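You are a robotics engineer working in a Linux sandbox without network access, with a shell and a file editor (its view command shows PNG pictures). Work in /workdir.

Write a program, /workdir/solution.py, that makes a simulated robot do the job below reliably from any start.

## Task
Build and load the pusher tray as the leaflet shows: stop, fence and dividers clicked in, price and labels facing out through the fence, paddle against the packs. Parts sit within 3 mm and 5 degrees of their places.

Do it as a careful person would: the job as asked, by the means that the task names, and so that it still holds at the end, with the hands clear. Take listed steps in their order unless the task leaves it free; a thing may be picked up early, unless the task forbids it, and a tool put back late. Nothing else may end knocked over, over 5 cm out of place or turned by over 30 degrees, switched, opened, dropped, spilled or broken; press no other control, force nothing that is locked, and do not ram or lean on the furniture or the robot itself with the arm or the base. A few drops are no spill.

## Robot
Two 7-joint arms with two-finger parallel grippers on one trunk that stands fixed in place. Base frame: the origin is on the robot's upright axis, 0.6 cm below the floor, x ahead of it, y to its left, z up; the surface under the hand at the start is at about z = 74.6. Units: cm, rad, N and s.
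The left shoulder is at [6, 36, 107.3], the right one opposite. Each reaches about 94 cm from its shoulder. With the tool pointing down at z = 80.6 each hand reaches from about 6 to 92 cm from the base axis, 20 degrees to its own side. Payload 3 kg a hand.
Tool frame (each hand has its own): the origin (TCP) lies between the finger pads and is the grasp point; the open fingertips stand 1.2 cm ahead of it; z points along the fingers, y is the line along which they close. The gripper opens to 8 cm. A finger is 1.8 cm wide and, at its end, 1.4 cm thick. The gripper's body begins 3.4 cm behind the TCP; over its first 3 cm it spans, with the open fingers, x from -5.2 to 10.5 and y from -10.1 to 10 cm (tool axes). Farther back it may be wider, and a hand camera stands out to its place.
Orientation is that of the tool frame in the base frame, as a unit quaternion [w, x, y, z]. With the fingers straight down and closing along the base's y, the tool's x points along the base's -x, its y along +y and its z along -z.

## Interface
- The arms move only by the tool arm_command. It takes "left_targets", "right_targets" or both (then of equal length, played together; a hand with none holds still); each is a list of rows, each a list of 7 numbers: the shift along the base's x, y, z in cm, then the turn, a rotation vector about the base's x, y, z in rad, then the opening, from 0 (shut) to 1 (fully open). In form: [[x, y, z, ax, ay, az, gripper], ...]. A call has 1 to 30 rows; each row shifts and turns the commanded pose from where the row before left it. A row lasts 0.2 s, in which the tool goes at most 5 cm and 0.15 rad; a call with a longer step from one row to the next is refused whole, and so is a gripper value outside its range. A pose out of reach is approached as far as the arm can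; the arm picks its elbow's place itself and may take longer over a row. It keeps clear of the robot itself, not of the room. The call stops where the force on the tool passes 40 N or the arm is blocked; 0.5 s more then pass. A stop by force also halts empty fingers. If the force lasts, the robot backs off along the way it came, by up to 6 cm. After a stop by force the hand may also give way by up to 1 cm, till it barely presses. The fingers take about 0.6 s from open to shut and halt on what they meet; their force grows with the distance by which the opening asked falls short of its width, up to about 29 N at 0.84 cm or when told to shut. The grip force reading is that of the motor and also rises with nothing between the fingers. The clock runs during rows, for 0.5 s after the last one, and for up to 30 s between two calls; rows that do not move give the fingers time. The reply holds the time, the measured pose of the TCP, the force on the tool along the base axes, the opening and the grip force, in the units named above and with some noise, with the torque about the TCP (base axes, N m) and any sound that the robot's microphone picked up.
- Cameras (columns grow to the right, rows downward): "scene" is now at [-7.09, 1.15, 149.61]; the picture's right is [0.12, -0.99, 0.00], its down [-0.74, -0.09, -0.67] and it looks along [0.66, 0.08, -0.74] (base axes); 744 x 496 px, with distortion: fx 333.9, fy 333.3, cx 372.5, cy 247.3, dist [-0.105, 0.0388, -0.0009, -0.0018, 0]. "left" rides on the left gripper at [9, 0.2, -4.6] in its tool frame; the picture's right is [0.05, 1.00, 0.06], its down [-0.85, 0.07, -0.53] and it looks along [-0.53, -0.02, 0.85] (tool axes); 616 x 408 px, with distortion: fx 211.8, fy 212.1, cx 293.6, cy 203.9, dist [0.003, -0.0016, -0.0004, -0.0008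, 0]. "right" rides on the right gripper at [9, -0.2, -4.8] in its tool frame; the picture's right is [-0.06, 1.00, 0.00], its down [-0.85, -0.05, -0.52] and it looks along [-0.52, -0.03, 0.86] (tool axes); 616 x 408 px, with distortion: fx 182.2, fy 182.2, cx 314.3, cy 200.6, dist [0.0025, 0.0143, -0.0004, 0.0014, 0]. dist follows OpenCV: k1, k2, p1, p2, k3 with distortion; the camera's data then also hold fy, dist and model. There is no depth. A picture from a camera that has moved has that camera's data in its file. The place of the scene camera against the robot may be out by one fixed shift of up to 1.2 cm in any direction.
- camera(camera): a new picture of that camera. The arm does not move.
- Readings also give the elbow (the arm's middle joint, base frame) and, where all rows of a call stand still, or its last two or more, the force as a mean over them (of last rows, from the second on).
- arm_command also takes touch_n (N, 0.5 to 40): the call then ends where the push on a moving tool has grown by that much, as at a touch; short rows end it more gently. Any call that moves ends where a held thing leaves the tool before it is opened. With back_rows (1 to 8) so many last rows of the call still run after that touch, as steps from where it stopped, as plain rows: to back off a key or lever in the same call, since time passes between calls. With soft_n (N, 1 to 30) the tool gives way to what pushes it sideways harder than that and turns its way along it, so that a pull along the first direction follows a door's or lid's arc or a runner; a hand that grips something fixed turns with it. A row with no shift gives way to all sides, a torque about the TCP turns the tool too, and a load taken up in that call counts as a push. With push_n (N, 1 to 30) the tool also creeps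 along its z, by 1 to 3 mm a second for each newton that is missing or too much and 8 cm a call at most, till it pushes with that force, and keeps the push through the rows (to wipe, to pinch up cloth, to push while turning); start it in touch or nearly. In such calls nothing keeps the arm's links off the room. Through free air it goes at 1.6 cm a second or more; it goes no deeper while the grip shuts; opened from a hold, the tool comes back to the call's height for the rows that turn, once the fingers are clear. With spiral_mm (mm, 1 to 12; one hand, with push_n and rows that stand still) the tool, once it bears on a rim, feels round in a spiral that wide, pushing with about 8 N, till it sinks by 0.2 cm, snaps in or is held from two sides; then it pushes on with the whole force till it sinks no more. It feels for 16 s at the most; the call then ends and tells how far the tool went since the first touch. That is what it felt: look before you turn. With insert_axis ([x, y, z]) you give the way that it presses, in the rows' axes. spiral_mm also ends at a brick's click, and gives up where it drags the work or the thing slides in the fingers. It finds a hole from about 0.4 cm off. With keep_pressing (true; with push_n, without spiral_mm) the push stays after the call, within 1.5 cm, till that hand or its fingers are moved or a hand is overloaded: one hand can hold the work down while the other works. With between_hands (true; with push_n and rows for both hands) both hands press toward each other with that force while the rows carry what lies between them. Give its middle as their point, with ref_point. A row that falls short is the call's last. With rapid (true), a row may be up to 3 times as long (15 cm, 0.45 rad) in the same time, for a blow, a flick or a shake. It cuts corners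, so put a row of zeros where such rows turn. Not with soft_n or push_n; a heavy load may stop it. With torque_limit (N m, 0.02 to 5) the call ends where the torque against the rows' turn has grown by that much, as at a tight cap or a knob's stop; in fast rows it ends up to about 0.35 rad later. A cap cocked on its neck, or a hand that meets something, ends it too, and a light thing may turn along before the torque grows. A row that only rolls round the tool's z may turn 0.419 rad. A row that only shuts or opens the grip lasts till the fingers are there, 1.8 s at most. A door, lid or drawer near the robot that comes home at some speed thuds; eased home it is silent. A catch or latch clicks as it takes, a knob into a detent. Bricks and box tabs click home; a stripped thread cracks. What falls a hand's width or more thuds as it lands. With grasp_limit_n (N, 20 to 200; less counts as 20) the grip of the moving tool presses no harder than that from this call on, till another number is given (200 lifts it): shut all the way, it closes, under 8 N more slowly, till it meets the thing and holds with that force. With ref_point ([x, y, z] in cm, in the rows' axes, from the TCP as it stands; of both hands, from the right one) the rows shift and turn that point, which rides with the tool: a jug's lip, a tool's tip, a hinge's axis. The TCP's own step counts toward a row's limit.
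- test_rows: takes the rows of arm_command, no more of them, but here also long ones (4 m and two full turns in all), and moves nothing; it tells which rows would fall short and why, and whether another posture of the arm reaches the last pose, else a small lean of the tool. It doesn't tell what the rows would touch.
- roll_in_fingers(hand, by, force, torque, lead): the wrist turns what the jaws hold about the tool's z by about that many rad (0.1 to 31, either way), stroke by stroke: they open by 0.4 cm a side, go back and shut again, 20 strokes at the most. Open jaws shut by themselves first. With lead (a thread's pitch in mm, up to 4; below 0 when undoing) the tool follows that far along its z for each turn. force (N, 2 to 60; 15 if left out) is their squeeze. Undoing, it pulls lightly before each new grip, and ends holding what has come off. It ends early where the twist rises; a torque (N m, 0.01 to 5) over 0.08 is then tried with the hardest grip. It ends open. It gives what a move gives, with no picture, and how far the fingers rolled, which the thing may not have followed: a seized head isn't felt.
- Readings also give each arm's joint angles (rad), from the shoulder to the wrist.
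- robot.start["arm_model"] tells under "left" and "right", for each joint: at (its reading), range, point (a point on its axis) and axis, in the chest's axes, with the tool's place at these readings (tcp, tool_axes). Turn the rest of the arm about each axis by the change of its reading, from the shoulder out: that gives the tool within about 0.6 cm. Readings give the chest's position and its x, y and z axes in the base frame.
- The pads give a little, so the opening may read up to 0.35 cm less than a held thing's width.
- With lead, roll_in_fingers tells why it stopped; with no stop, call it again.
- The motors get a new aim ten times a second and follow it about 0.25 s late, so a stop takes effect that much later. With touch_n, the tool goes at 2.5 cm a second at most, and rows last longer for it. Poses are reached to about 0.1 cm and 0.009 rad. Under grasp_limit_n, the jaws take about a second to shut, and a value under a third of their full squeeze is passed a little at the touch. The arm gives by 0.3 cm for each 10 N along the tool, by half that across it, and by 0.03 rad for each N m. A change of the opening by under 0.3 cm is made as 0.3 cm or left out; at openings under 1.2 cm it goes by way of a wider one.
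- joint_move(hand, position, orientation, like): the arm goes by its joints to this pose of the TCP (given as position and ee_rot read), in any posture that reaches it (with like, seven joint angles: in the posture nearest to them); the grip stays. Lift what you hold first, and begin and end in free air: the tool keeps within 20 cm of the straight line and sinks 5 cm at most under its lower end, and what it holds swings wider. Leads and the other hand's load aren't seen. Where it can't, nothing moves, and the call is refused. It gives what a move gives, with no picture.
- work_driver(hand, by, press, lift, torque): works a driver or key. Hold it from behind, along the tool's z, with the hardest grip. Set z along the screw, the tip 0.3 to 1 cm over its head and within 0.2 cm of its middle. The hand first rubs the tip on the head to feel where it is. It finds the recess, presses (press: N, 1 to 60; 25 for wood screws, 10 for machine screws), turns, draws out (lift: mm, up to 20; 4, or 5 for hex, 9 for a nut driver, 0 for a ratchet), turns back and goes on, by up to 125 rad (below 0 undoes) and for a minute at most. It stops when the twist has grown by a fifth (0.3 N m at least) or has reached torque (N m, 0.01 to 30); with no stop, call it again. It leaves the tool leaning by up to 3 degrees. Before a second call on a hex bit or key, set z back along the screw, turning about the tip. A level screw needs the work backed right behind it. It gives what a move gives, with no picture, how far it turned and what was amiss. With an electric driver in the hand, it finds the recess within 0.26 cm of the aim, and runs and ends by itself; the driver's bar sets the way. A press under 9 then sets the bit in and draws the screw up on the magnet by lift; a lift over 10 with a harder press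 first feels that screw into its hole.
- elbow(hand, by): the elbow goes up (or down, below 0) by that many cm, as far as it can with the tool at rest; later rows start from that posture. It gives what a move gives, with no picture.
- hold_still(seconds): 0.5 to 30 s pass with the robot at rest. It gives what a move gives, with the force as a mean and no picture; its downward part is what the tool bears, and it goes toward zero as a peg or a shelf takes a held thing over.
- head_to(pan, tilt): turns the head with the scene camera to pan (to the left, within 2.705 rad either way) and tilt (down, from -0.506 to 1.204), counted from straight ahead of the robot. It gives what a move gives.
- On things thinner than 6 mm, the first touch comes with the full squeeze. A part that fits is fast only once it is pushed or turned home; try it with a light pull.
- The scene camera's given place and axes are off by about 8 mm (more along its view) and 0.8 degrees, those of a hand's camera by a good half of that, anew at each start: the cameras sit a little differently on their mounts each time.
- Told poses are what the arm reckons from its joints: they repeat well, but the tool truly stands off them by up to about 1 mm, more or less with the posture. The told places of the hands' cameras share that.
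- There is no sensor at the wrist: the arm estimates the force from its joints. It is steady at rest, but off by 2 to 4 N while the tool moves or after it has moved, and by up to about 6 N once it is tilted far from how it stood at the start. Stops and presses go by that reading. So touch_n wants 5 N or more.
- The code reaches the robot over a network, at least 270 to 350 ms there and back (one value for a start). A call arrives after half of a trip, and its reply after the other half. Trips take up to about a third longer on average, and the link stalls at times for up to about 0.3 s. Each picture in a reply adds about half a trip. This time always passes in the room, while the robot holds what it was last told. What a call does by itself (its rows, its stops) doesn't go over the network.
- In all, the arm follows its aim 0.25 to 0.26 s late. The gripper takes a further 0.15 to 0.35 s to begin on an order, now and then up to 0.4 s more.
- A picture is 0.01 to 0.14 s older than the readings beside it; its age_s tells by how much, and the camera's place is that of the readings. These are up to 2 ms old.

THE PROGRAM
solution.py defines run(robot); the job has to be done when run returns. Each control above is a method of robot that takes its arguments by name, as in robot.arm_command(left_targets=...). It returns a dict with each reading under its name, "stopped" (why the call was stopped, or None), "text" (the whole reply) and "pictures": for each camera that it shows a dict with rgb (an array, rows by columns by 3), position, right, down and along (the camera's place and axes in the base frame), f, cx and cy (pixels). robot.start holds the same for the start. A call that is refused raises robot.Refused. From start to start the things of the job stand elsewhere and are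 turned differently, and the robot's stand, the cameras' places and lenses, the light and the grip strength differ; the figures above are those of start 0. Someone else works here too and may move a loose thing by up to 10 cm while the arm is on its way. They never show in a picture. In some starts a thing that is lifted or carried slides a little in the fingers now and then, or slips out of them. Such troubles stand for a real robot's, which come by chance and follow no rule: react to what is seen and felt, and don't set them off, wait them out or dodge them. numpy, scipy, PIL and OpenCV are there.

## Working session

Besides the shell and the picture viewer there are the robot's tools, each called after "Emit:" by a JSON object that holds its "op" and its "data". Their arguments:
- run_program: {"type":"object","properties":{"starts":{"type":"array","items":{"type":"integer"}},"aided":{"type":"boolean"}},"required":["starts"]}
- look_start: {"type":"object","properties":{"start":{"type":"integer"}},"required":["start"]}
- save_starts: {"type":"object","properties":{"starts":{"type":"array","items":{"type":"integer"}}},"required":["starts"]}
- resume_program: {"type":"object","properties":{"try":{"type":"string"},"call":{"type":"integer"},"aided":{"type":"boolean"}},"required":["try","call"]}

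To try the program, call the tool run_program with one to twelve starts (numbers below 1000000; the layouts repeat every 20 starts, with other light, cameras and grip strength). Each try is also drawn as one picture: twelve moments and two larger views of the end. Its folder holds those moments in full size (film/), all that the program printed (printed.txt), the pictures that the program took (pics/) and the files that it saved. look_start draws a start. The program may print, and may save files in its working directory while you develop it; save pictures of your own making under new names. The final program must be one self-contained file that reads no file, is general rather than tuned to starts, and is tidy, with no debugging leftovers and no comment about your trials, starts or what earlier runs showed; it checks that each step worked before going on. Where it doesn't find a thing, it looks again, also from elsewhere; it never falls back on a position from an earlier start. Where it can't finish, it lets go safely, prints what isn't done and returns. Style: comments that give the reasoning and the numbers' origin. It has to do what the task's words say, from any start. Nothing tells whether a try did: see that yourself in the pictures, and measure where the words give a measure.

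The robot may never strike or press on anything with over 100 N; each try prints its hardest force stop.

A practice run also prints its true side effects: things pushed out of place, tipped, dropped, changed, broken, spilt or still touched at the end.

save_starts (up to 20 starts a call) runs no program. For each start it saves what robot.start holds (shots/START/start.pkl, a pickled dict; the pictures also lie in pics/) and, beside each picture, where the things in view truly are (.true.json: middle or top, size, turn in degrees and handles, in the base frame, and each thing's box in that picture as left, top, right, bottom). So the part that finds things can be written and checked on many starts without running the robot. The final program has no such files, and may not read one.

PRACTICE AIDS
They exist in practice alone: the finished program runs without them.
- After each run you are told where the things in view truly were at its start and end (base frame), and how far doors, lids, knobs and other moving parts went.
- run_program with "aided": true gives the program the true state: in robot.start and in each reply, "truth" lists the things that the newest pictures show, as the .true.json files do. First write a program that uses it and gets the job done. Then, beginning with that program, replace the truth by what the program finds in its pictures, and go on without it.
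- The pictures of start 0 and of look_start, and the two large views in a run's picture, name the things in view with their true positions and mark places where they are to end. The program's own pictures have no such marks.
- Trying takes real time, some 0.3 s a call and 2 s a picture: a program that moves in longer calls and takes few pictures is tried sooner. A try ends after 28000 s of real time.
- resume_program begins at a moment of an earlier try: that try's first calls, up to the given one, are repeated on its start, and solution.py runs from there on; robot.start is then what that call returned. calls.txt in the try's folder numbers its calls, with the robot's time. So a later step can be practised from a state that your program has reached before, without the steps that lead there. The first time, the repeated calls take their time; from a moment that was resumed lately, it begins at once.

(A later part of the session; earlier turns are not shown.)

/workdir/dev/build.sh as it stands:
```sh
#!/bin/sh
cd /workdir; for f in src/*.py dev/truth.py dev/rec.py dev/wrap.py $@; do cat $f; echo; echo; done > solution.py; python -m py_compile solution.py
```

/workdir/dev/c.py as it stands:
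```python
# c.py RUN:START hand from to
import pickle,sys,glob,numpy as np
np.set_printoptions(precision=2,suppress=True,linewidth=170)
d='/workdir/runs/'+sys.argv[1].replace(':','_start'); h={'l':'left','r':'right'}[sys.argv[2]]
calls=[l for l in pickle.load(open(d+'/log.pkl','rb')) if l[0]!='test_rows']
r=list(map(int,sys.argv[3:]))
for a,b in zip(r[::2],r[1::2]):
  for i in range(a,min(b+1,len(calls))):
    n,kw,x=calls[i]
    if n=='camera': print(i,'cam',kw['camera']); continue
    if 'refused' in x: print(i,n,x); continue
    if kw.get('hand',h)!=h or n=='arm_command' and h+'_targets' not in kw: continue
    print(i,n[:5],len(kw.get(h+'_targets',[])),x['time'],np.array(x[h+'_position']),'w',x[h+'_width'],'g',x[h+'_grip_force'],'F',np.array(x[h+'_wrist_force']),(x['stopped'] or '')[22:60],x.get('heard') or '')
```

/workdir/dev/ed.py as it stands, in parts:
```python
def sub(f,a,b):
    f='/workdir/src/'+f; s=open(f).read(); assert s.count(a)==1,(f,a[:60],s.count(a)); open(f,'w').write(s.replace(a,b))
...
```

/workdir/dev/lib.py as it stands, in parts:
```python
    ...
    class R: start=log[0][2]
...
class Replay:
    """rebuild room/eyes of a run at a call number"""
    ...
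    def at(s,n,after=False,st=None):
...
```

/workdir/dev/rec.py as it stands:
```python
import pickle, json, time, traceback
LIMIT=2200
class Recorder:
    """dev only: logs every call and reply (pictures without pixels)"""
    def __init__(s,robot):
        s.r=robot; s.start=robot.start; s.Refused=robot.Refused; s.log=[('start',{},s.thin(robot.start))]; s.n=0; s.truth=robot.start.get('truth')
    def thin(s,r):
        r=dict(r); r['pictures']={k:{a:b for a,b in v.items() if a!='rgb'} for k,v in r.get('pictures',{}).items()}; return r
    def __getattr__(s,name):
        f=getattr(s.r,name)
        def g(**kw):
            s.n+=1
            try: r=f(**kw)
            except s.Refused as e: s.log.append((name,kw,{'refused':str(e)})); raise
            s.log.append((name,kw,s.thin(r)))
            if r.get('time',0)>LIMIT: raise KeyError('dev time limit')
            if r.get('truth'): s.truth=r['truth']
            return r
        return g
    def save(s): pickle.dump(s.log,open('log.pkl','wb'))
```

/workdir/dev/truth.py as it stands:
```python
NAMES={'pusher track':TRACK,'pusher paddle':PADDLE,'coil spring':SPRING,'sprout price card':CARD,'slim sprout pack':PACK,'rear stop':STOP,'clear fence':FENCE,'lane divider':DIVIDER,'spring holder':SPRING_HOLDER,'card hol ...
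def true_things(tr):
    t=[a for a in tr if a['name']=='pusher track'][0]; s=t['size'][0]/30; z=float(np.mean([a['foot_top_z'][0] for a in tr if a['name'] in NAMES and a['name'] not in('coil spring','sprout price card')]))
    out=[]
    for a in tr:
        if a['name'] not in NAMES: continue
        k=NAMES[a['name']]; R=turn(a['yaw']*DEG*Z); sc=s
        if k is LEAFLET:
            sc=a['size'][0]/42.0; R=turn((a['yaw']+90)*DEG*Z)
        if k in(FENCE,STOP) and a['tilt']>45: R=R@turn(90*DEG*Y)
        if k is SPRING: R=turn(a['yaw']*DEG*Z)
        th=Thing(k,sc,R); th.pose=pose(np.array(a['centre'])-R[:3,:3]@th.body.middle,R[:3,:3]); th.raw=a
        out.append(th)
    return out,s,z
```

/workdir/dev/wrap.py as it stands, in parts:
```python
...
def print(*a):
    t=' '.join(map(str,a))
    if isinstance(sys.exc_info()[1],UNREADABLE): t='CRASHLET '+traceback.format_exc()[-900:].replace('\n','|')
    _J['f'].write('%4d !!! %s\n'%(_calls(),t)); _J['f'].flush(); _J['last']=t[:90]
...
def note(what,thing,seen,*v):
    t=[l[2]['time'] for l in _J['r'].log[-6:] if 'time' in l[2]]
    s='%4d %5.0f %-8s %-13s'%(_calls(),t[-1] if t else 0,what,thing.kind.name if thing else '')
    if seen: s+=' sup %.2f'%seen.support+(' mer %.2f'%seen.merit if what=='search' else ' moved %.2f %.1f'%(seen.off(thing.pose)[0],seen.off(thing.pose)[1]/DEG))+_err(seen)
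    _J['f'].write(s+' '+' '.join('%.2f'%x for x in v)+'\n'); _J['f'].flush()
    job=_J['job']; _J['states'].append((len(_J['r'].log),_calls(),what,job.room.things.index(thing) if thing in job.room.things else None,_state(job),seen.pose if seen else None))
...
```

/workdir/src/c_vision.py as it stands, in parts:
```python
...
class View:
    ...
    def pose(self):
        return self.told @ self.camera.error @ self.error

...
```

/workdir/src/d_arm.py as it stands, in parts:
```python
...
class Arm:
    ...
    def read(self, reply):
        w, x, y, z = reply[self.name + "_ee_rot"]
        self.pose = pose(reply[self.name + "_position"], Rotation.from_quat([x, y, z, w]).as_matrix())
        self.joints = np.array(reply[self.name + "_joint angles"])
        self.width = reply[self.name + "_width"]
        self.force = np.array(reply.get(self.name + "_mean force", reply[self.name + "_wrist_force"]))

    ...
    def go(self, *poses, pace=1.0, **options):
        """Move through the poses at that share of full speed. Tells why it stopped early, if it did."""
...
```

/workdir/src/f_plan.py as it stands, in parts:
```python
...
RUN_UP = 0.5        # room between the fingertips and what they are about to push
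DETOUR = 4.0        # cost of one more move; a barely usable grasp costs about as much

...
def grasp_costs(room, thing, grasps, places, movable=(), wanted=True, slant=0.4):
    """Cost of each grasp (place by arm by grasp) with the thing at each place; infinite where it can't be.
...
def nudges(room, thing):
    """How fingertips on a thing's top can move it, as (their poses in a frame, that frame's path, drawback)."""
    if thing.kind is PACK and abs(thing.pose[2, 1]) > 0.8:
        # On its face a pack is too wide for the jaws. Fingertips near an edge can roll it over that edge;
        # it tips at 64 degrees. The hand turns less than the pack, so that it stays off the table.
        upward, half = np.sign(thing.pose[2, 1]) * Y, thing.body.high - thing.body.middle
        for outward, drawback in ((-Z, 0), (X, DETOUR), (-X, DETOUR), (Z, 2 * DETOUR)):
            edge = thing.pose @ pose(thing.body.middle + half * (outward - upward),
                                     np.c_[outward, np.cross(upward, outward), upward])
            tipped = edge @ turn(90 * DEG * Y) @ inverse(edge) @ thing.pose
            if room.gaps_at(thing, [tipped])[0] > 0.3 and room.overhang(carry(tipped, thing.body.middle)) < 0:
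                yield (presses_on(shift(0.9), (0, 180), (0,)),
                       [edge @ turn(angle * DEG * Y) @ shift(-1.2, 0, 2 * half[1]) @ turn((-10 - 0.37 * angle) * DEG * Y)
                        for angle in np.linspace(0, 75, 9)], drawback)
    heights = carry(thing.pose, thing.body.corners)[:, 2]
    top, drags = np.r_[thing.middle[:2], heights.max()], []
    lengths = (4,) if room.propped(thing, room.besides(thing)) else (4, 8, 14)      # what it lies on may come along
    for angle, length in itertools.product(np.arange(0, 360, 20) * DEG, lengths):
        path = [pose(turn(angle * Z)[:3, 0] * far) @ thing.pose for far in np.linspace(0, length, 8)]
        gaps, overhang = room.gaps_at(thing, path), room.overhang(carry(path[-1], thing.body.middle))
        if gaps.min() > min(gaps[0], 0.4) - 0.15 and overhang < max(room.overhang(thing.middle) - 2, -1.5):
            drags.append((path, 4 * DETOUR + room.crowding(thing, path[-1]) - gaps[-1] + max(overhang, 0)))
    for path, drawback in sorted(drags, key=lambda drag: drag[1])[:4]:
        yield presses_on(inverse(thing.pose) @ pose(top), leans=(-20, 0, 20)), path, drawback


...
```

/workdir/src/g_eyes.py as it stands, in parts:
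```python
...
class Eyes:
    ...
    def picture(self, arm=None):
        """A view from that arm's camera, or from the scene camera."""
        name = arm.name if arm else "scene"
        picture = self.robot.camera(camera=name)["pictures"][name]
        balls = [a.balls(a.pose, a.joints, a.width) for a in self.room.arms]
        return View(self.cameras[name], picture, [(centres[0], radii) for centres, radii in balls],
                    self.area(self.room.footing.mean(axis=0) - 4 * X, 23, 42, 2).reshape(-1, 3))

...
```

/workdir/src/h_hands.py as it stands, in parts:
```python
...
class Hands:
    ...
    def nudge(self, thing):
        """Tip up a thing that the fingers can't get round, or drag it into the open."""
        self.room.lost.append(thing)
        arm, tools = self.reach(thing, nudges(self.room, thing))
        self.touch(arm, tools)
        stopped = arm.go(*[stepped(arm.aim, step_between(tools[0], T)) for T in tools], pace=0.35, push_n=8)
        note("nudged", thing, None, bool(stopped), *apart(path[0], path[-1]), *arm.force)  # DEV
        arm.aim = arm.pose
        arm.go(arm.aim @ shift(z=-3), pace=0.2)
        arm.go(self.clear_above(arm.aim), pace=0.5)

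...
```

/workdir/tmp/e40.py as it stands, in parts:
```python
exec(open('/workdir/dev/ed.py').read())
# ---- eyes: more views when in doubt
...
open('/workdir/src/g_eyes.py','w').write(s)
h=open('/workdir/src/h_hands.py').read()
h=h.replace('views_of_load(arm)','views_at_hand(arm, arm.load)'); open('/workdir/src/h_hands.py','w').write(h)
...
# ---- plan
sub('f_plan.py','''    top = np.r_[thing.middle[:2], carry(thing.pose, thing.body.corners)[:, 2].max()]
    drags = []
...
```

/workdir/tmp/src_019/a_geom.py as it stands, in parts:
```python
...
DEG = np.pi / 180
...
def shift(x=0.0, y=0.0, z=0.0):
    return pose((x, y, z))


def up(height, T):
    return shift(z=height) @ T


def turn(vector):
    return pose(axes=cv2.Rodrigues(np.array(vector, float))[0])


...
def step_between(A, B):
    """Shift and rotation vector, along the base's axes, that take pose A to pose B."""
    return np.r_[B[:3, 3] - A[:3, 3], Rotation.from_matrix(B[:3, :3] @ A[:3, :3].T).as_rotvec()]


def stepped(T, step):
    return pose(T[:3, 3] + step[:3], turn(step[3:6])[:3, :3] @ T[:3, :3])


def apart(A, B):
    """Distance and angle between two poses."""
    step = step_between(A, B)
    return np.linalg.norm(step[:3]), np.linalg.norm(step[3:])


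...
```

Emit:
{"op": "resume_program", "data": {"try": "019_start6", "call": 316, "aided": true}}

```text
start 6: the program ran to its end; ended at 701 s after 7 calls; force stops 2, the hardest at 40 N; side effects: the hand isn't clear of pt stop; picture: runs/020_start6/film.png
truly, at the start (base frame, cm): pusher track middle [56.0, 1.2, 75.1], turned -81.0 degrees; pusher paddle middle [59.6, -26.7, 77.9], turned 53.0 degrees; coil spring middle [45.4, -30.8, 76.2], turned 90.0 degrees; sprout price card middle [52.7, 25.9, 77.4], turned -92.0 degrees; slim sprout pack middle [60.3, 24.8, 79.1], turned 93.0 degrees; slim sprout pack middle [34.5, -29.5, 79.1], turned -90.0 degrees; slim sprout pack middle [53.0, 39.8, 79.1], turned -60.0 degrees; rear stop middle [59.2, -36.0, 74.9], turned 40.0 degrees; clear fence middle [36.3, 19.7, 74.7], turned 153.0 degrees; lane divider middle [37.0, -9.1, 76.9], turned -95.0 degrees; lane divider middle [43.7, -0.3, 76.9], turned -85.0 degrees; spring holder middle [45.4, -30.8, 74.9], turned -90.0 degrees; card holder middle [52.5, 25.9, 74.9], turned -92.0 degrees; leaflet middle [81.0, 5.5, 87.1], turned -93.0 degrees
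truly, at the end (base frame, cm): pusher track middle [56.0, 1.2, 75.1], turned -81.0 degrees; pusher paddle middle [56.6, -2.2, 79.2], turned -80.0 degrees; coil spring middle [56.8, -3.2, 78.1], turned 100.0 degrees; sprout price card middle [52.7, 25.9, 77.4], turned -92.0 degrees; slim sprout pack middle [60.3, 24.8, 79.1], turned 93.0 degrees; slim sprout pack middle [61.7, -21.6, 76.5], turned 79.0 degrees; slim sprout pack middle [53.0, 39.8, 79.1], turned -60.0 degrees; rear stop middle [60.5, -34.8, 74.9], turned 39.0 degrees; clear fence middle [53.6, 15.8, 77.1], turned 99.0 degrees; lane divider middle [37.0, -9.1, 76.9], turned -95.0 degrees; lane divider middle [43.7, -0.3, 76.9], turned -85.0 degrees; spring holder middle [45.5, -30.8, 74.9], turned -90.0 degrees; leaflet middle [81.9, 5.3, 87.1], turned -91.0 degrees
CRASH Traceback (most recent call last):|  File "solution.py", line 2447, in run|    try:
```

```bash
cd /workdir && cut -c1-1000 runs/020_start6/notes.txt; python dev/c.py 020:6 r 1 8
```

```text
   0   683 reach    pack          5.72
   5   695 touch                  0.04 0.06 0.02
   6 !!! CRASH Traceback (most recent call last):|  File "solution.py", line 2447, in run|    try: _run(_J['r'])|         ~~~~^^^^^^^^^|  File "solution.py", line 2467, in _run|    hands.nudge(thing); eyes.find_lost(); print("done")|    ~~~~~~~~~~~^^^^^^^|  File "solution.py", line 2131, in nudge|    note("nudged", thing, None, bool(stopped), *apart(path[0], path[-1]), *arm.force)  # DEV|                                                      ^^^^|NameError: name 'path' is not defined. Did you mean: 'match'?|
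   6   701 END                    1.27
1 arm_c 1 685.2 [ 55.5  -30.89  94.93] w 0.0 g 28.3 F [-1.  -0.7 -0.3]  
2 joint 0 689.2 [ 61.06 -23.93  82.84] w 0.0 g 27.7 F [ 0.  -0.8  1. ]  
3 arm_c 6 691.5 [ 61.06 -23.92  80.78] w 0.0 g 28.4 F [ 0.5 -0.5  1.7]  
4 arm_c 11 693.8 [ 61.07 -23.93  80.34] w 0.0 g 28.1 F [ 1.  -0.5  2.1] t hand): the force on the tool changed 
5 arm_c 7 695.1 [ 61.11 -23.9   80.34] w 0.66 g 0.0 F [ 0.2 -0.5  1.7] t hand): the force on the tool passed  
6 arm_c 25 701.0 [ 59.99 -29.39  75.64] w 0.0 g 0.0 F [-1.7  0.8 -0.3] ht hand): the force on the tool passed 
```

View /workdir/runs/020_start6/film.png

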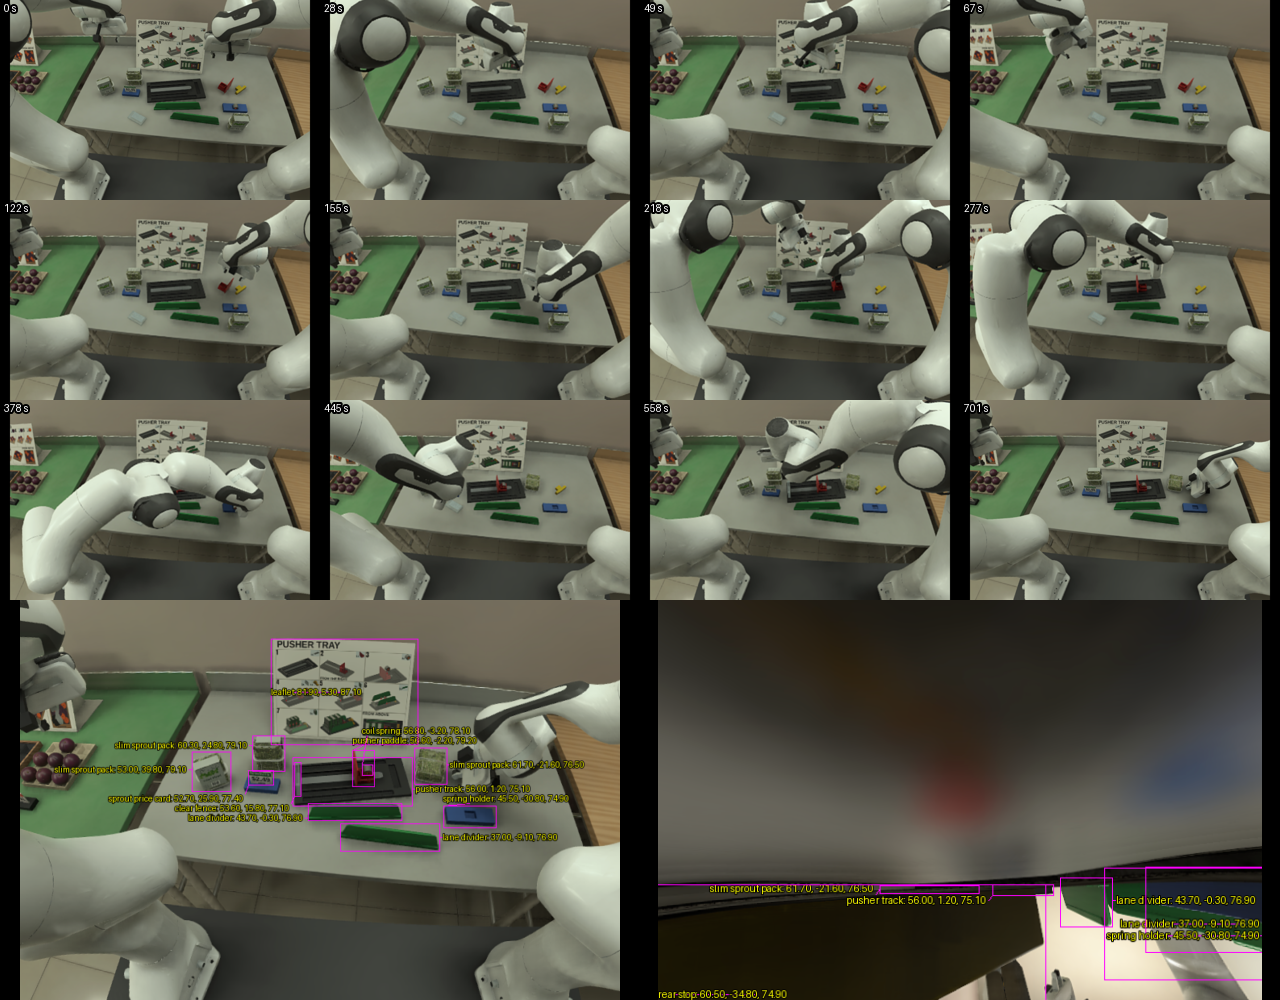

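```bash
cd /workdir && python - <<'E'
import pickle,numpy as np,glob
L=pickle.load(open('runs/020_start6/log.pkl','rb'))
for n,k,r in L[-3:]: print({a:b for a,b in k.items() if 'targets' not in a},r['stopped'],'|',r['text'][:60],r['text'][-200:].replace('\n',' '))
for d in sorted(glob.glob('runs/01[5-9]*')):
    L=[l for l in pickle.load(open(d+'/log.pkl','rb')) if l[0]!='test_rows']; p=None
    for i,l in enumerate(L):
        for a in l[2].get('truth') or []:
            if a['name']=='leaflet':
                if p and np.linalg.norm(np.subtract(a['centre'],p[1]))>.15: print(d,p,i,a['centre'])
                p=(i,a['centre'])
E
```

```text
{'touch_n': 6} stopped in row 8 (right hand): the force on the tool changed by as much as was asked; the commanded pose now lies on the row's line, as far along as the tool got | time: 693.8
left_position: [38.04, 62.02, 109.99]
left_ee_ro , 1.0]] head pan, tilt: [0.084, 0.922] stopped in row 8 (right hand): the force on the tool changed by as much as was asked; the commanded pose now lies on the row's line, as far along as the tool got
{'touch_n': 6} stopped in row 3 (right hand): the force on the tool passed its limit at 40 N (the readings are from after the stop); the commanded pose is now the measured one | time: 695.1
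left_position: [38.03, 62.02, 109.99]
left_ee_ro 2] stops so far: 1, the hardest at 40 N stopped in row 3 (right hand): the force on the tool passed its limit at 40 N (the readings are from after the stop); the commanded pose is now the measured one
{'push_n': 8} stopped in row 25 (right hand): the force on the tool passed its limit at 40 N (the readings are from after the stop); the commanded pose is now the measured one | time: 701.0
left_position: [38.04, 62.01, 110.0]
left_ee_rot ] stops so far: 2, the hardest at 40 N stopped in row 25 (right hand): the force on the tool passed its limit at 40 N (the readings are from after the stop); the commanded pose is now the measured oneTraceback (most recent call last):
  File "<stdin>", line 5, in <module>
FileNotFoundError: [Errno 2] No such file or directory: 'runs/016_start12/log.pkl'
```

```bash
cd /workdir && cat > tmp/e.py <<'E'
exec(open('/workdir/dev/ed.py').read())
sub('f_plan.py','''[edge @ turn(angle * DEG * Y) @ shift(-1.2, 0, 2 * half[1]) @ turn((-10 - 0.37 * angle) * DEG * Y)
                        for angle in np.linspace(0, 75, 9)], drawback)''','''[edge @ turn(angle * DEG * Y) @ shift(-0.6, 0, 2 * half[1]) @ turn((-3 - 0.65 * angle) * DEG * Y)
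                        for angle in range(0, 73, 9)], drawback)''')
sub('h_hands.py','''        stopped = arm.go(*[stepped(arm.aim, step_between(tools[0], T)) for T in tools], pace=0.35, push_n=8)
        note("nudged", thing, None, bool(stopped), *apart(path[0], path[-1]), *arm.force)  # DEV
        arm.aim = arm.pose
''','''        pressing = up(-0.25, arm.aim)       # with about 7 N
        for T in tools:  # TEST
            arm.go(stepped(pressing, step_between(tools[0], T)), pace=0.2)  # TEST
            self.eyes.picture(); thing.support=0; note("t", thing, thing, *arm.force, *step_between(T, arm.pose)[:3])  # TEST
        note("nudged", thing, None, *apart(tools[0], tools[-1]), *arm.force)  # DEV
''')
E
python tmp/e.py;  sh dev/build.sh tmp/res.py; python - <<'E'
import pickle,numpy as np,glob
for d in sorted(glob.glob('/workdir/runs/01[5789]*')):
    L=[l for l in pickle.load(open(d+'/log.pkl','rb')) if l[0]!='test_rows']; p=None
    for i,l in enumerate(L):
        if 'passed its limit' in str(l[2].get('stopped')): print(d[-11:],i,'FORCE',{a:b for a,b in l[1].items() if a in('touch_n','push_n','hand')})
        for a in l[2].get('truth') or []:
            if a['name']=='leaflet':
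                if p and np.linalg.norm(np.subtract(a['centre'],p[1]))>.15: print(d[-11:],p,i,a['centre'])
                p=(i,a['centre'])
E
```

```text
/018_start5 266 FORCE {'push_n': 8}
/018_start5 282 FORCE {'push_n': 8}
/018_start5 298 FORCE {'push_n': 8}
/018_start5 (360, [89.0, -8.2, 85.7]) 361 [95.2, -6.2, 85.7]
/019_start6 (134, [81.0, 5.5, 87.1]) 135 [81.9, 5.3, 87.1]
```

Emit:
{"op": "resume_program", "data": {"try": "019_start6", "call": 316, "aided": true}}

```text
start 6: the program ran to its end; ended at 727 s after 35 calls; force stops 0; side effects: none; picture: runs/021_start6/film.png
truly, at the start (base frame, cm): pusher track middle [56.0, 1.2, 75.1], turned -81.0 degrees; pusher paddle middle [59.6, -26.7, 77.9], turned 53.0 degrees; coil spring middle [45.4, -30.8, 76.2], turned 90.0 degrees; sprout price card middle [52.7, 25.9, 77.4], turned -92.0 degrees; slim sprout pack middle [60.3, 24.8, 79.1], turned 93.0 degrees; slim sprout pack middle [34.5, -29.5, 79.1], turned -90.0 degrees; slim sprout pack middle [53.0, 39.8, 79.1], turned -60.0 degrees; rear stop middle [59.2, -36.0, 74.9], turned 40.0 degrees; clear fence middle [36.3, 19.7, 74.7], turned 153.0 degrees; lane divider middle [37.0, -9.1, 76.9], turned -95.0 degrees; lane divider middle [43.7, -0.3, 76.9], turned -85.0 degrees; spring holder middle [45.4, -30.8, 74.9], turned -90.0 degrees; card holder middle [52.5, 25.9, 74.9], turned -92.0 degrees; leaflet middle [81.0, 5.5, 87.1], turned -93.0 degrees
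truly, at the end (base frame, cm): pusher track middle [56.0, 1.2, 75.1], turned -81.0 degrees; pusher paddle middle [56.6, -2.2, 79.2], turned -80.0 degrees; coil spring middle [56.8, -3.2, 78.1], turned 100.0 degrees; sprout price card middle [52.7, 25.9, 77.4], turned -92.0 degrees; slim sprout pack middle [60.3, 24.8, 79.1], turned 93.0 degrees; slim sprout pack middle [61.8, -21.8, 76.5], turned 78.0 degrees; slim sprout pack middle [53.0, 39.8, 79.1], turned -60.0 degrees; rear stop middle [60.5, -34.8, 74.9], turned 39.0 degrees; clear fence middle [53.6, 15.8, 77.1], turned 99.0 degrees; lane divider middle [37.0, -9.1, 76.9], turned -95.0 degrees; lane divider middle [43.7, -0.3, 76.9], turned -85.0 degrees; spring holder middle [45.5, -30.8, 74.9], turned -90.0 degrees; leaflet middle [81.9, 5.3, 87.1], turned -91.0 degrees
done
```

```bash
cd /workdir && cut -c1-200 runs/021_start6/notes.txt | sed 's/  */ /g; s/sup 0.00 moved 0.00 0.0//'
```

```text
 0 683 reach pack 4.96
 5 695 touch 0.02 -0.00 0.01
 7 696 t pack  err(-0.11 0.08 0.02|180 t90) -2.50 -1.30 8.30 0.04 -0.00 -0.00
 9 698 t pack  err(-0.01 0.48 -0.58|180 t90) -0.80 1.60 4.30 0.08 0.00 -0.06
 11 700 t pack  err(0.09 1.08 -1.08|180 t91) -0.50 2.90 2.90 0.05 0.01 -0.14
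 13 702 t pack  err(0.09 1.78 0.02|180 t90) -1.00 1.00 0.80 -0.01 -0.02 -0.34
 15 703 t pack  err(0.09 1.78 0.02|180 t90) 0.30 1.10 0.70 0.00 -0.01 -0.28
 17 705 t pack  err(0.09 1.78 0.02|180 t90) 0.00 1.00 0.10 0.01 -0.01 -0.28
 19 707 t pack  err(0.09 1.78 0.02|180 t90) 0.40 0.90 -0.10 0.01 -0.03 -0.22
 21 708 t pack  err(0.09 1.78 0.02|180 t90) -1.10 0.20 0.50 0.01 -0.03 -0.22
 23 710 t pack  err(0.09 1.78 0.02|180 t90) -1.00 0.40 1.00 0.00 -0.04 -0.26
 23 710 nudged pack 6.45 0.44 -1.00 0.40 1.00
 34 727 search pack sup 0.61 mer 0.82 err(-0.07 0.14 0.01|180 t90) 
 34 727 confirm track sup 0.91 moved 0.02 0.1 err(-0.03 0.05 0.01|0 t0) 0.94 0.00
 34 727 confirm stop sup 0.83 moved 0.04 0.0 err(0.00 0.02 0.01|0 t90) 0.90 0.00
 34 !!! done
 34 727 END 39.98
```

```bash
cd /workdir && cat > tmp/e.py <<'E'
exec(open('/workdir/dev/ed.py').read())
sub('f_plan.py','''[edge @ turn(angle * DEG * Y) @ shift(-0.6, 0, 2 * half[1]) @ turn((-3 - 0.65 * angle) * DEG * Y)
                        for angle in range(0, 73, 9)], drawback)''','''[edge @ shift(z=-min(0.012 * angle, 0.35)) @ turn(angle * DEG * Y) @ shift(-1, 0, 2 * half[1])
                        @ turn((-3 - 0.65 * angle) * DEG * Y) for angle in range(0, 73, 9)], drawback)''')
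E
python tmp/e.py;  sh dev/build.sh tmp/res.py; python dev/c.py 019:6 r 130 137 | cut -c1-120; sh dev/n.sh 019:6 125 140 | cut -c1-120
```

```text
137 hold_ 0 301.4 [ 38.08 -61.96 110.  ] w 8.0 g 0.2 F [ 0.8 -0.1  1.3]  
 128 280 confirm pack sup 0.72 moved 0.04 0.5 err(0.08 0.02 0.04|0 t0) 0.76 0.57
 131 287 grip pack 0.00 4.91 4.91 -0.02 -0.01 -0.01
 134 !!! INJECT pack [62.2 -1.2 94.9]
 137 !!! Trouble: injected drop
```

Emit:
{"op": "resume_program", "data": {"try": "019_start6", "call": 316, "aided": true}}

```text
start 6: the program ran to its end; ended at 728 s after 35 calls; force stops 1, the hardest at 40 N; side effects: none; picture: runs/022_start6/film.png
truly, at the start (base frame, cm): pusher track middle [56.0, 1.2, 75.1], turned -81.0 degrees; pusher paddle middle [59.6, -26.7, 77.9], turned 53.0 degrees; coil spring middle [45.4, -30.8, 76.2], turned 90.0 degrees; sprout price card middle [52.7, 25.9, 77.4], turned -92.0 degrees; slim sprout pack middle [60.3, 24.8, 79.1], turned 93.0 degrees; slim sprout pack middle [34.5, -29.5, 79.1], turned -90.0 degrees; slim sprout pack middle [53.0, 39.8, 79.1], turned -60.0 degrees; rear stop middle [59.2, -36.0, 74.9], turned 40.0 degrees; clear fence middle [36.3, 19.7, 74.7], turned 153.0 degrees; lane divider middle [37.0, -9.1, 76.9], turned -95.0 degrees; lane divider middle [43.7, -0.3, 76.9], turned -85.0 degrees; spring holder middle [45.4, -30.8, 74.9], turned -90.0 degrees; card holder middle [52.5, 25.9, 74.9], turned -92.0 degrees; leaflet middle [81.0, 5.5, 87.1], turned -93.0 degrees
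truly, at the end (base frame, cm): pusher track middle [56.0, 1.2, 75.1], turned -81.0 degrees; pusher paddle middle [56.6, -2.2, 79.2], turned -80.0 degrees; coil spring middle [56.8, -3.2, 78.1], turned 100.0 degrees; sprout price card middle [52.7, 25.9, 77.4], turned -92.0 degrees; slim sprout pack middle [60.3, 24.8, 79.1], turned 93.0 degrees; slim sprout pack middle [61.7, -21.3, 76.5], turned 81.0 degrees; slim sprout pack middle [53.0, 39.8, 79.1], turned -60.0 degrees; rear stop middle [60.5, -34.8, 74.9], turned 39.0 degrees; clear fence middle [53.6, 15.8, 77.1], turned 99.0 degrees; lane divider middle [37.0, -9.1, 76.9], turned -95.0 degrees; lane divider middle [43.7, -0.3, 76.9], turned -85.0 degrees; spring holder middle [45.5, -30.8, 74.9], turned -90.0 degrees; leaflet middle [81.9, 5.3, 87.1], turned -91.0 degrees
done
```

```bash
cd /workdir && d=$(ls -d runs/*_start6 | tail -1); echo $d; cut -c1-200 $d/notes.txt | sed 's/  */ /g; s/sup 0.00 moved 0.00 0.0//'
```

```text
runs/022_start6
 0 683 reach pack 4.94
 5 695 touch 0.07 0.01 0.05
 7 696 t pack  err(-0.11 -0.02 0.02|179 t90) -1.60 -0.40 5.90 0.03 0.02 0.02
 9 698 t pack  err(-0.11 0.38 -0.48|179 t90) -2.60 1.70 5.90 0.13 0.04 0.05
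 11 700 t pack  err(-0.01 0.98 -1.08|180 t91) -0.30 1.50 6.70 0.14 0.01 0.05
 13 701 t pack  err(0.19 0.98 -1.38|180 t91) -1.20 0.80 1.50 -0.01 0.01 -0.26
 15 703 t pack  err(0.19 1.28 0.02|178 t90) 0.30 0.80 0.30 0.07 0.03 -0.20
 17 705 t pack  err(0.19 1.28 0.02|178 t90) 0.10 0.90 0.40 0.04 0.04 -0.28
 19 706 t pack  err(0.19 1.28 0.02|178 t90) 0.50 0.40 -0.20 0.08 0.00 -0.25
 21 708 t pack  err(0.19 1.28 0.02|178 t90) -0.90 0.30 0.50 0.07 -0.00 -0.19
 23 710 t pack  err(0.19 1.28 0.02|178 t90) -0.90 0.10 1.00 0.06 -0.01 -0.22
 23 710 nudged pack 6.67 0.44 -0.90 0.10 1.00
 34 727 search pack sup 0.62 mer 0.83 err(-0.04 0.13 0.01|179 t90) 
 34 727 confirm track sup 0.90 moved 0.02 0.1 err(-0.03 0.05 0.01|0 t0) 0.94 0.00
 34 727 confirm stop sup 0.83 moved 0.03 0.0 err(0.00 0.01 0.01|0 t90) 0.90 0.00
 34 !!! done
 34 727 END 40.10
```

```bash
cd /workdir && python dev/c.py 022:6 r 3 15 | cut -c1-140; python - <<'E'
import pickle
L=[l for l in pickle.load(open('/workdir/runs/022_start6/log.pkl','rb')) if l[0]!='test_rows']
print(L[12][2]['text'][-900:])
for i in (7,9,11,13,15): print([ (a['centre'],a['size'],a.get('turn'),a.get('tilt')) for a in L[i][2]['truth'] if 'pack' in a['name'] and a['centre'][1]<0])
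E
```

```text
3 arm_c 5 691.5 [ 60.94 -24.37  80.7 ] w 0.0 g 27.8 F [0.  0.  1.4]  
4 arm_c 11 693.8 [ 61.06 -24.33  80.25] w 0.0 g 27.4 F [0.7 0.2 1.6] t hand): the force on the tool changed 
5 arm_c 7 695.1 [ 61.07 -24.3   80.27] w 0.12 g 0.0 F [-0.1  0.2  1.3] t hand): the force on the tool passed  
6 arm_c 1 696.1 [ 61.03 -24.29  80.24] w 0.0 g 0.1 F [-1.6 -0.4  5.9]  
7 cam scene
8 arm_c 2 697.8 [ 60.95 -25.1   80.21] w 0.04 g 0.6 F [-2.6  1.7  5.9]  
9 cam scene
10 arm_c 2 699.5 [ 60.79 -25.96  80.03] w 0.0 g 0.2 F [-0.3  1.5  6.7]  
11 cam scene
12 arm_c 2 701.4 [ 60.47 -26.78  79.4 ] w 0.0 g 0.1 F [-1.2  0.8  1.5]  
13 cam scene
14 arm_c 2 703.1 [ 60.39 -27.54  79.11] w 0.0 g 0.1 F [0.3 0.8 0.3]  
15 cam scene
time: 701.4
left_position: [38.02, 62.01, 110.01]
left_ee_rot: [0.001, -0.295, 0.956, 0.0]
left_wrist_force: [-1.1, -2.4, 0.6]
left_ft_torque: [0.25, -0.06, -0.03]
left_width: 1.48
left_grip_force: 0.1
left_joint angles: [-0.661, -0.436, -0.017, 2.443, -0.009, 1.134, -0.075]
left_elbow: [1.29, 32.5, 139.4]
right_position: [60.47, -26.78, 79.4]
right_ee_rot: [0.042, -0.633, 0.773, 0.035]
right_wrist_force: [-1.2, 0.8, 1.5]
right_ft_torque: [0.02, -0.07, -0.02]
right_width: 0.0
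right_grip_force: 0.1
right_joint angles: [-0.033, 0.501, 0.18, 2.22, 0.051, 0.391, -1.295]
right_elbow: [28.29, -35.3, 131.1]
right joints allow a turn about the tool's z of: [4.014, -3.142]
chest position: [0.01, 0.01, 107.3]
chest axes: [[1.0, 0.0, 0.0], [0.0, 1.0, 0.0], [0.0, 0.0, 1.0]]
head pan, tilt: [0.084, 0.922]
stops so far: 1, the hardest at 40 N
[([62.0, -20.0, 76.5], [9.1, 4.9, 10.1], None, 90)]
[([62.0, -20.4, 77.0], [9.1, 4.9, 10.1], None, 90)]
[([61.9, -21.0, 77.6], [9.1, 4.9, 10.1], None, 91)]
[([61.7, -21.0, 77.9], [9.1, 4.9, 10.1], None, 91)]
[([61.7, -21.3, 76.5], [9.1, 4.9, 10.1], None, 90)]
```

```bash
cd /workdir && cat > tmp/t32.py <<'E'
exec(open('/workdir/dev/lib.py').read())
r=Replay('019:6')
for st in [x for x in r.states if x[2]=='reach' and x[4]['things'][x[3]][0]=='pack']:
    n=st[1]; R=r.at(n,st=st); th=R.things[st[3]]
    print(n,st[0]-1,th.middle,th.pose[:3,2],[(dr,round(float(grasp_costs(R,th,g,path,[],slant=.7).max(axis=0).min()),1)) for g,path,dr in nudges(R,th) if dr in(0,4,8)])
E
python tmp/t32.py
```

```text
303 316 [ 61.89 -20.02  76.52] [-0.98  0.2  -0.  ] [(0, inf), (4.0, 0.6)]
322 336 [ 64.3  -23.38  76.54] [-0.98  0.19  0.  ] [(0, inf), (8.0, 1.4)]
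615 646 [ 78.16 -23.23  76.54] [-0.98  0.19 -0.  ] [(8.0, inf)]
635 667 [ 67.62 -32.21  76.51] [ 0.98 -0.19 -0.  ] [(0, 4.9), (4.0, 0.8)]
654 687 [ 70.57 -29.57  76.55] [-0.98  0.19 -0.  ] [(4.0, inf), (8.0, 3.7)]
673 707 [ 66.99 -30.94  76.53] [-0.98  0.18 -0.  ] [(4.0, inf), (8.0, 5.1)]
691 726 [ 71.15 -29.62  76.53] [-0.98  0.19 -0.  ] [(4.0, inf), (8.0, 3.6)]
710 746 [ 67.12 -31.04  76.51] [-0.98  0.19 -0.  ] [(4.0, inf), (8.0, 5.1)]
728 765 [ 71.04 -29.64  76.52] [-0.98  0.19 -0.  ] [(4.0, inf), (8.0, 3.7)]
747 785 [ 67.24 -31.1   76.52] [-0.98  0.19 -0.  ] [(4.0, inf), (8.0, 5.0)]
765 804 [ 71.17 -29.69  76.53] [-0.98  0.19 -0.  ] [(4.0, inf), (8.0, 3.6)]
784 824 [ 67.44 -31.11  76.51] [-0.98  0.19 -0.  ] [(4.0, inf), (8.0, 4.9)]
```

```bash
cd /workdir && python dev/mkres.py 019:6 322 'hands.nudge(thing); eyes.find_lost(); print("done")' && sh dev/build.sh tmp/res.py
```

```text
resume at call 336
```

Emit:
{"op": "resume_program", "data": {"try": "019_start6", "call": 336, "aided": true}}

```text
start 6: the program ran to its end; ended at 789 s after 39 calls; force stops 0; side effects: none; picture: runs/023_start6/film.png
truly, at the start (base frame, cm): pusher track middle [56.0, 1.2, 75.1], turned -81.0 degrees; pusher paddle middle [59.6, -26.7, 77.9], turned 53.0 degrees; coil spring middle [45.4, -30.8, 76.2], turned 90.0 degrees; sprout price card middle [52.7, 25.9, 77.4], turned -92.0 degrees; slim sprout pack middle [60.3, 24.8, 79.1], turned 93.0 degrees; slim sprout pack middle [34.5, -29.5, 79.1], turned -90.0 degrees; slim sprout pack middle [53.0, 39.8, 79.1], turned -60.0 degrees; rear stop middle [59.2, -36.0, 74.9], turned 40.0 degrees; clear fence middle [36.3, 19.7, 74.7], turned 153.0 degrees; lane divider middle [37.0, -9.1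, 76.9], turned -95.0 degrees; lane divider middle [43.7, -0.3, 76.9], turned -85.0 degrees; spring holder middle [45.4, -30.8, 74.9], turned -90.0 degrees; card holder middle [52.5, 25.9, 74.9], turned -92.0 degrees; leaflet middle [81.0, 5.5, 87.1], turned -93.0 degrees
truly, at the end (base frame, cm): pusher track middle [56.0, 1.2, 75.1], turned -81.0 degrees; pusher paddle middle [56.6, -2.2, 79.2], turned -80.0 degrees; coil spring middle [56.8, -3.2, 78.1], turned 100.0 degrees; sprout price card middle [52.7, 25.9, 77.4], turned -92.0 degrees; slim sprout pack middle [60.3, 24.8, 79.1], turned 93.0 degrees; slim sprout pack middle [64.7, -23.5, 76.5], turned 79.0 degrees; slim sprout pack middle [53.0, 39.8, 79.1], turned -60.0 degrees; rear stop middle [60.5, -34.8, 74.9], turned 39.0 degrees; clear fence middle [53.6, 15.8, 77.1], turned 99.0 degrees; lane divider middle [37.0, -9.1, 76.9], turned -95.0 degrees; lane divider middle [43.7, -0.3, 76.9], turned -85.0 degrees; spring holder middle [45.5, -30.8, 74.9], turned -90.0 degrees; leaflet middle [81.9, 5.3, 87.1], turned -91.0 degrees
done
```

```bash
cd /workdir && d=$(ls -d runs/*_start6 | tail -1); echo $d; cut -c1-200 $d/notes.txt | sed 's/  */ /g; s/sup 0.00 moved 0.00 0.0//'
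```

```text
runs/023_start6
 0 733 reach pack 9.98
 8 753 touch 0.05 -0.03 -0.33
 10 754 t pack  err(-0.00 0.12 0.04|180 t90) -2.80 -1.60 5.30 0.08 -0.06 -0.34
 12 756 t pack  err(-0.20 0.12 0.04|179 t89) -1.60 -2.40 3.10 0.05 -0.09 -0.54
 14 758 t pack  err(-0.40 0.12 0.04|180 t90) -1.10 -3.10 0.70 0.06 -0.07 -0.56
 16 759 t pack  err(-0.40 0.12 0.04|180 t90) 0.70 -1.20 -0.30 -0.01 -0.04 -0.57
 18 761 t pack  err(-0.40 0.12 0.04|180 t90) -0.60 -2.10 0.20 0.03 -0.08 -0.54
 20 763 t pack  err(-0.40 0.12 0.04|180 t90) 0.10 -1.80 -0.50 0.06 -0.01 -0.59
 22 764 t pack  err(-0.40 0.12 0.04|180 t90) -0.20 -3.40 -0.50 0.06 -0.01 -0.56
 24 766 t pack  err(-0.40 0.12 0.04|180 t90) -1.20 -1.50 -0.30 0.07 -0.08 -0.53
 26 768 t pack  err(-0.40 0.12 0.04|180 t90) -0.50 -1.20 0.40 0.06 -0.00 -0.51
 26 768 nudged pack 6.67 0.44 -0.50 -1.20 0.40
 38 788 search pack sup 0.54 mer 0.70 err(0.20 0.12 0.03|179 t90) 
 38 788 confirm track sup 0.91 moved 0.01 0.0 err(-0.03 0.06 0.01|0 t0) 0.94 0.00
 38 788 confirm stop sup 0.81 moved 0.02 0.1 err(0.01 0.00 0.00|0 t90) 0.89 0.00
 38 !!! done
 38 788 END 43.47
```

```bash
cd /workdir && cat > tmp/e.py <<'E'
exec(open('/workdir/dev/ed.py').read())
sub('f_plan.py','shift(-1, 0, 2 * half[1])','shift(-INSET, 0, 2 * half[1])')
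sub('f_plan.py','DETOUR = 4.0 ','INSET = 1.8\nDETOUR = 4.0 ')
sub('h_hands.py','up(-0.25, arm.aim) ','up(-0.35, arm.aim) ')
E
python tmp/e.py; python dev/mkres.py 019:6 322 'for i in (1.7,2.3):
    globals()["INSET"]=i
    if abs(thing.pose[2,1])>.8: hands.nudge(thing); eyes.find_lost(); print("done")' && sh dev/build.sh tmp/res.py
```

```text
resume at call 336
```

Emit:
{"op": "resume_program", "data": {"try": "019_start6", "call": 336, "aided": true}}

```text
start 6: the program ran to its end; ended at 853 s after 72 calls; force stops 0; side effects: none; picture: runs/024_start6/film.png
truly, at the start (base frame, cm): pusher track middle [56.0, 1.2, 75.1], turned -81.0 degrees; pusher paddle middle [59.6, -26.7, 77.9], turned 53.0 degrees; coil spring middle [45.4, -30.8, 76.2], turned 90.0 degrees; sprout price card middle [52.7, 25.9, 77.4], turned -92.0 degrees; slim sprout pack middle [60.3, 24.8, 79.1], turned 93.0 degrees; slim sprout pack middle [34.5, -29.5, 79.1], turned -90.0 degrees; slim sprout pack middle [53.0, 39.8, 79.1], turned -60.0 degrees; rear stop middle [59.2, -36.0, 74.9], turned 40.0 degrees; clear fence middle [36.3, 19.7, 74.7], turned 153.0 degrees; lane divider middle [37.0, -9.1, 76.9], turned -95.0 degrees; lane divider middle [43.7, -0.3, 76.9], turned -85.0 degrees; spring holder middle [45.4, -30.8, 74.9], turned -90.0 degrees; card holder middle [52.5, 25.9, 74.9], turned -92.0 degrees; leaflet middle [81.0, 5.5, 87.1], turned -93.0 degrees
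truly, at the end (base frame, cm): pusher track middle [56.0, 1.2, 75.1], turned -81.0 degrees; pusher paddle middle [56.6, -2.2, 79.2], turned -80.0 degrees; coil spring middle [56.8, -3.2, 78.1], turned 100.0 degrees; sprout price card middle [52.7, 25.9, 77.4], turned -92.0 degrees; slim sprout pack middle [60.3, 24.8, 79.1], turned 93.0 degrees; slim sprout pack middle [64.1, -23.3, 76.5], turned 79.0 degrees; slim sprout pack middle [53.0, 39.8, 79.1], turned -60.0 degrees; rear stop middle [60.5, -34.8, 74.9], turned 39.0 degrees; clear fence middle [53.6, 15.8, 77.1], turned 99.0 degrees; lane divider middle [37.0, -9.1, 76.9], turned -95.0 degrees; lane divider middle [43.7, -0.3, 76.9], turned -85.0 degrees; spring holder middle [45.5, -30.8, 74.9], turned -90.0 degrees; leaflet middle [81.9, 5.3, 87.1], turned -91.0 degrees
done
```

```bash
cd /workdir && d=$(ls -d runs/*_start6 | tail -1); echo $d; cut -c1-200 $d/notes.txt | sed 's/  */ /g; s/sup 0.00 moved 0.00 0.0//' | grep -v confirm
```

```text
runs/024_start6
 0 733 reach pack 12.29
 5 744 touch -0.04 -0.00 -0.24
 7 745 t pack  err(0.10 0.02 0.04|179 t89) -1.40 0.70 8.40 -0.03 0.02 -0.27
 9 747 t pack  err(0.20 0.02 -0.06|179 t87) -1.30 -0.40 3.80 -0.06 0.01 -0.54
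 11 749 t pack  err(0.30 0.02 0.04|180 t90) 0.40 -0.50 1.30 -0.12 0.03 -0.55
 13 750 t pack  err(0.30 0.02 0.04|180 t90) -0.10 0.20 0.70 -0.03 0.00 -0.52
 15 752 t pack  err(0.30 0.02 0.04|180 t90) -0.60 1.10 -0.40 -0.05 0.02 -0.56
 17 754 t pack  err(0.30 0.02 0.04|180 t90) 1.10 1.00 2.10 -0.09 -0.05 -0.59
 19 756 t pack  err(0.30 0.02 0.04|180 t90) -0.10 1.40 0.30 0.00 -0.06 -0.59
 21 757 t pack  err(0.30 0.02 0.04|180 t90) 1.70 1.70 1.00 -0.03 -0.09 -0.61
 23 759 t pack  err(0.30 0.02 0.04|180 t90) 0.40 0.50 1.70 -0.08 0.00 -0.62
 23 759 nudged pack 6.81 0.44 0.40 0.50 1.70
 35 778 search pack sup 0.58 mer 0.80 err(0.01 0.12 0.01|180 t90) 
 35 !!! done
 35 778 reach pack 12.16
 40 819 touch 0.05 0.05 -0.12
 42 820 t pack  err(-0.19 0.12 0.01|180 t90) -2.80 -1.30 8.00 0.14 0.08 -0.11
 44 822 t pack  err(-0.09 0.02 0.01|180 t90) -0.30 0.70 0.90 0.05 0.04 -0.43
 46 823 t pack  err(-0.09 0.02 0.01|180 t90) 0.40 0.20 0.40 0.06 0.03 -0.49
 48 825 t pack  err(-0.09 0.02 0.01|180 t90) 0.00 -0.70 0.00 0.00 0.07 -0.43
 50 827 t pack  err(-0.09 0.02 0.01|180 t90) -0.40 0.50 0.00 -0.01 0.05 -0.39
 52 828 t pack  err(-0.09 0.02 0.01|180 t90) 0.10 0.40 0.20 0.01 0.09 -0.41
 54 830 t pack  err(-0.09 0.02 0.01|180 t90) -1.10 0.70 0.70 0.03 0.04 -0.47
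 56 832 t pack  err(-0.09 0.02 0.01|180 t90) 0.50 -0.10 0.50 0.03 0.05 -0.43
 58 834 t pack  err(-0.09 0.02 0.01|180 t90) 0.20 1.40 1.00 0.08 -0.01 -0.43
 58 834 nudged pack 7.01 0.44 0.20 1.40 1.00
 70 853 search pack sup 0.55 mer 0.72 err(0.14 0.02 0.03|180 t90) 
 70 !!! done
 70 853 END 81.98
```

```bash
cd /workdir && python dev/mkres.py 019:6 303 'for i in (1.7,2.1):
    globals()["INSET"]=i
    if abs(thing.pose[2,1])>.8: hands.nudge(thing); eyes.find_lost(); print("done")' && sh dev/build.sh tmp/res.py
```

```text
resume at call 316
```

Emit:
{"op": "resume_program", "data": {"try": "019_start6", "call": 316, "aided": true}}

```text
start 6: the program ran to its end; ended at 802 s after 70 calls; force stops 0; side effects: none; picture: runs/025_start6/film.png
truly, at the start (base frame, cm): pusher track middle [56.0, 1.2, 75.1], turned -81.0 degrees; pusher paddle middle [59.6, -26.7, 77.9], turned 53.0 degrees; coil spring middle [45.4, -30.8, 76.2], turned 90.0 degrees; sprout price card middle [52.7, 25.9, 77.4], turned -92.0 degrees; slim sprout pack middle [60.3, 24.8, 79.1], turned 93.0 degrees; slim sprout pack middle [34.5, -29.5, 79.1], turned -90.0 degrees; slim sprout pack middle [53.0, 39.8, 79.1], turned -60.0 degrees; rear stop middle [59.2, -36.0, 74.9], turned 40.0 degrees; clear fence middle [36.3, 19.7, 74.7], turned 153.0 degrees; lane divider middle [37.0, -9.1, 76.9], turned -95.0 degrees; lane divider middle [43.7, -0.3, 76.9], turned -85.0 degrees; spring holder middle [45.4, -30.8, 74.9], turned -90.0 degrees; card holder middle [52.5, 25.9, 74.9], turned -92.0 degrees; leaflet middle [81.0, 5.5, 87.1], turned -93.0 degrees
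truly, at the end (base frame, cm): pusher track middle [56.0, 1.2, 75.1], turned -81.0 degrees; pusher paddle middle [56.6, -2.2, 79.2], turned -80.0 degrees; coil spring middle [56.7, -3.1, 78.1], turned 100.0 degrees; sprout price card middle [52.7, 25.9, 77.4], turned -92.0 degrees; slim sprout pack middle [60.3, 24.8, 79.1], turned 93.0 degrees; slim sprout pack middle [62.8, -25.7, 78.5], turned -5.0 degrees; slim sprout pack middle [53.0, 39.8, 79.1], turned -60.0 degrees; rear stop middle [60.5, -34.8, 74.9], turned 39.0 degrees; clear fence middle [53.6, 15.8, 77.1], turned 99.0 degrees; lane divider middle [37.0, -9.1, 76.9], turned -95.0 degrees; lane divider middle [43.7, -0.3, 76.9], turned -85.0 degrees; spring holder middle [45.5, -30.8, 74.9], turned -90.0 degrees; leaflet middle [81.9, 5.3, 87.1], turned -91.0 degrees
done
```

```bash
cd /workdir && d=$(ls -d runs/*_start6 | tail -1); echo $d; cut -c1-200 $d/notes.txt | sed 's/  */ /g; s/sup 0.00 moved 0.00 0.0//' | grep -v confirm
```

```text
runs/025_start6
 0 683 reach pack 4.87
 5 696 touch -0.01 -0.01 0.03
 7 697 t pack  err(-0.11 0.08 0.02|180 t90) -1.70 -1.70 7.30 0.02 0.00 0.02
 9 698 t pack  err(-0.01 0.88 0.02|180 t90) 0.30 2.50 5.30 0.08 -0.00 -0.08
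 11 700 t pack  err(0.09 1.48 -0.18|180 t90) 0.30 2.80 6.30 0.05 0.01 0.01
 13 702 t pack  err(0.19 1.98 -0.68|180 t90) -2.10 2.70 13.90 0.11 0.06 0.24
 15 704 t pack  err(0.29 2.58 -1.28|180 t91) -2.60 0.00 16.00 0.14 -0.04 0.38
 17 705 t pack  err(-0.71 0.28 -0.08|172 t89) -1.10 -0.10 0.60 -0.05 -0.11 -0.39
 19 707 t pack  err(-0.91 0.48 0.02|173 t90) -0.20 -0.50 -0.90 -0.02 -0.06 -0.33
 21 709 t pack  err(-0.91 0.48 0.02|173 t90) 0.10 0.20 -0.40 -0.06 -0.03 -0.34
 23 710 t pack  err(-0.91 0.48 0.02|173 t90) 0.60 0.50 -0.20 0.03 -0.07 -0.32
 23 710 nudged pack 6.81 0.44 0.60 0.50 -0.20
 34 727 search pack sup 0.59 mer 0.81 err(-0.06 0.15 0.02|180 t90) 
 34 !!! done
 34 727 reach pack 4.77
 39 770 touch -0.07 0.09 0.01
 41 771 t pack  err(-0.06 0.15 0.02|180 t90) -2.20 -0.70 7.30 -0.03 0.10 0.01
 43 773 t pack  err(-0.06 0.85 0.02|180 t90) -0.40 2.50 3.20 0.01 0.18 -0.14
 45 774 t pack  err(0.04 1.65 0.02|180 t90) -0.10 2.70 4.70 -0.05 0.18 -0.08
 47 776 t pack  err(-0.06 2.65 0.02|180 t90) -0.70 1.90 10.50 0.10 0.05 0.13
 49 778 t pack  err(-0.06 3.05 -0.58|180 t90) 0.10 0.60 12.10 0.11 0.13 0.30
 51 780 t pack  err(-0.06 3.55 -1.08|180 t91) -1.90 1.20 18.90 0.12 0.09 0.61
 53 781 t pack  err(-0.06 4.25 -1.58|180 t91) -3.70 -2.50 26.00 0.17 -0.15 0.88
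 55 783 t pack  err(-0.16 5.25 -2.18|165 t92) -0.80 -1.10 -0.50 -0.06 0.03 -0.41
 57 785 t pack  err(-0.06 5.35 -1.98|119 t93) -1.50 -0.20 1.00 -0.10 0.07 -0.44
 57 785 nudged pack 6.94 0.44 -1.50 -0.20 1.00
 68 801 search pack sup 0.55 mer 0.68 err(0.22 -0.02 0.08|179 t93) 
 68 !!! done
 68 801 END 74.77
```

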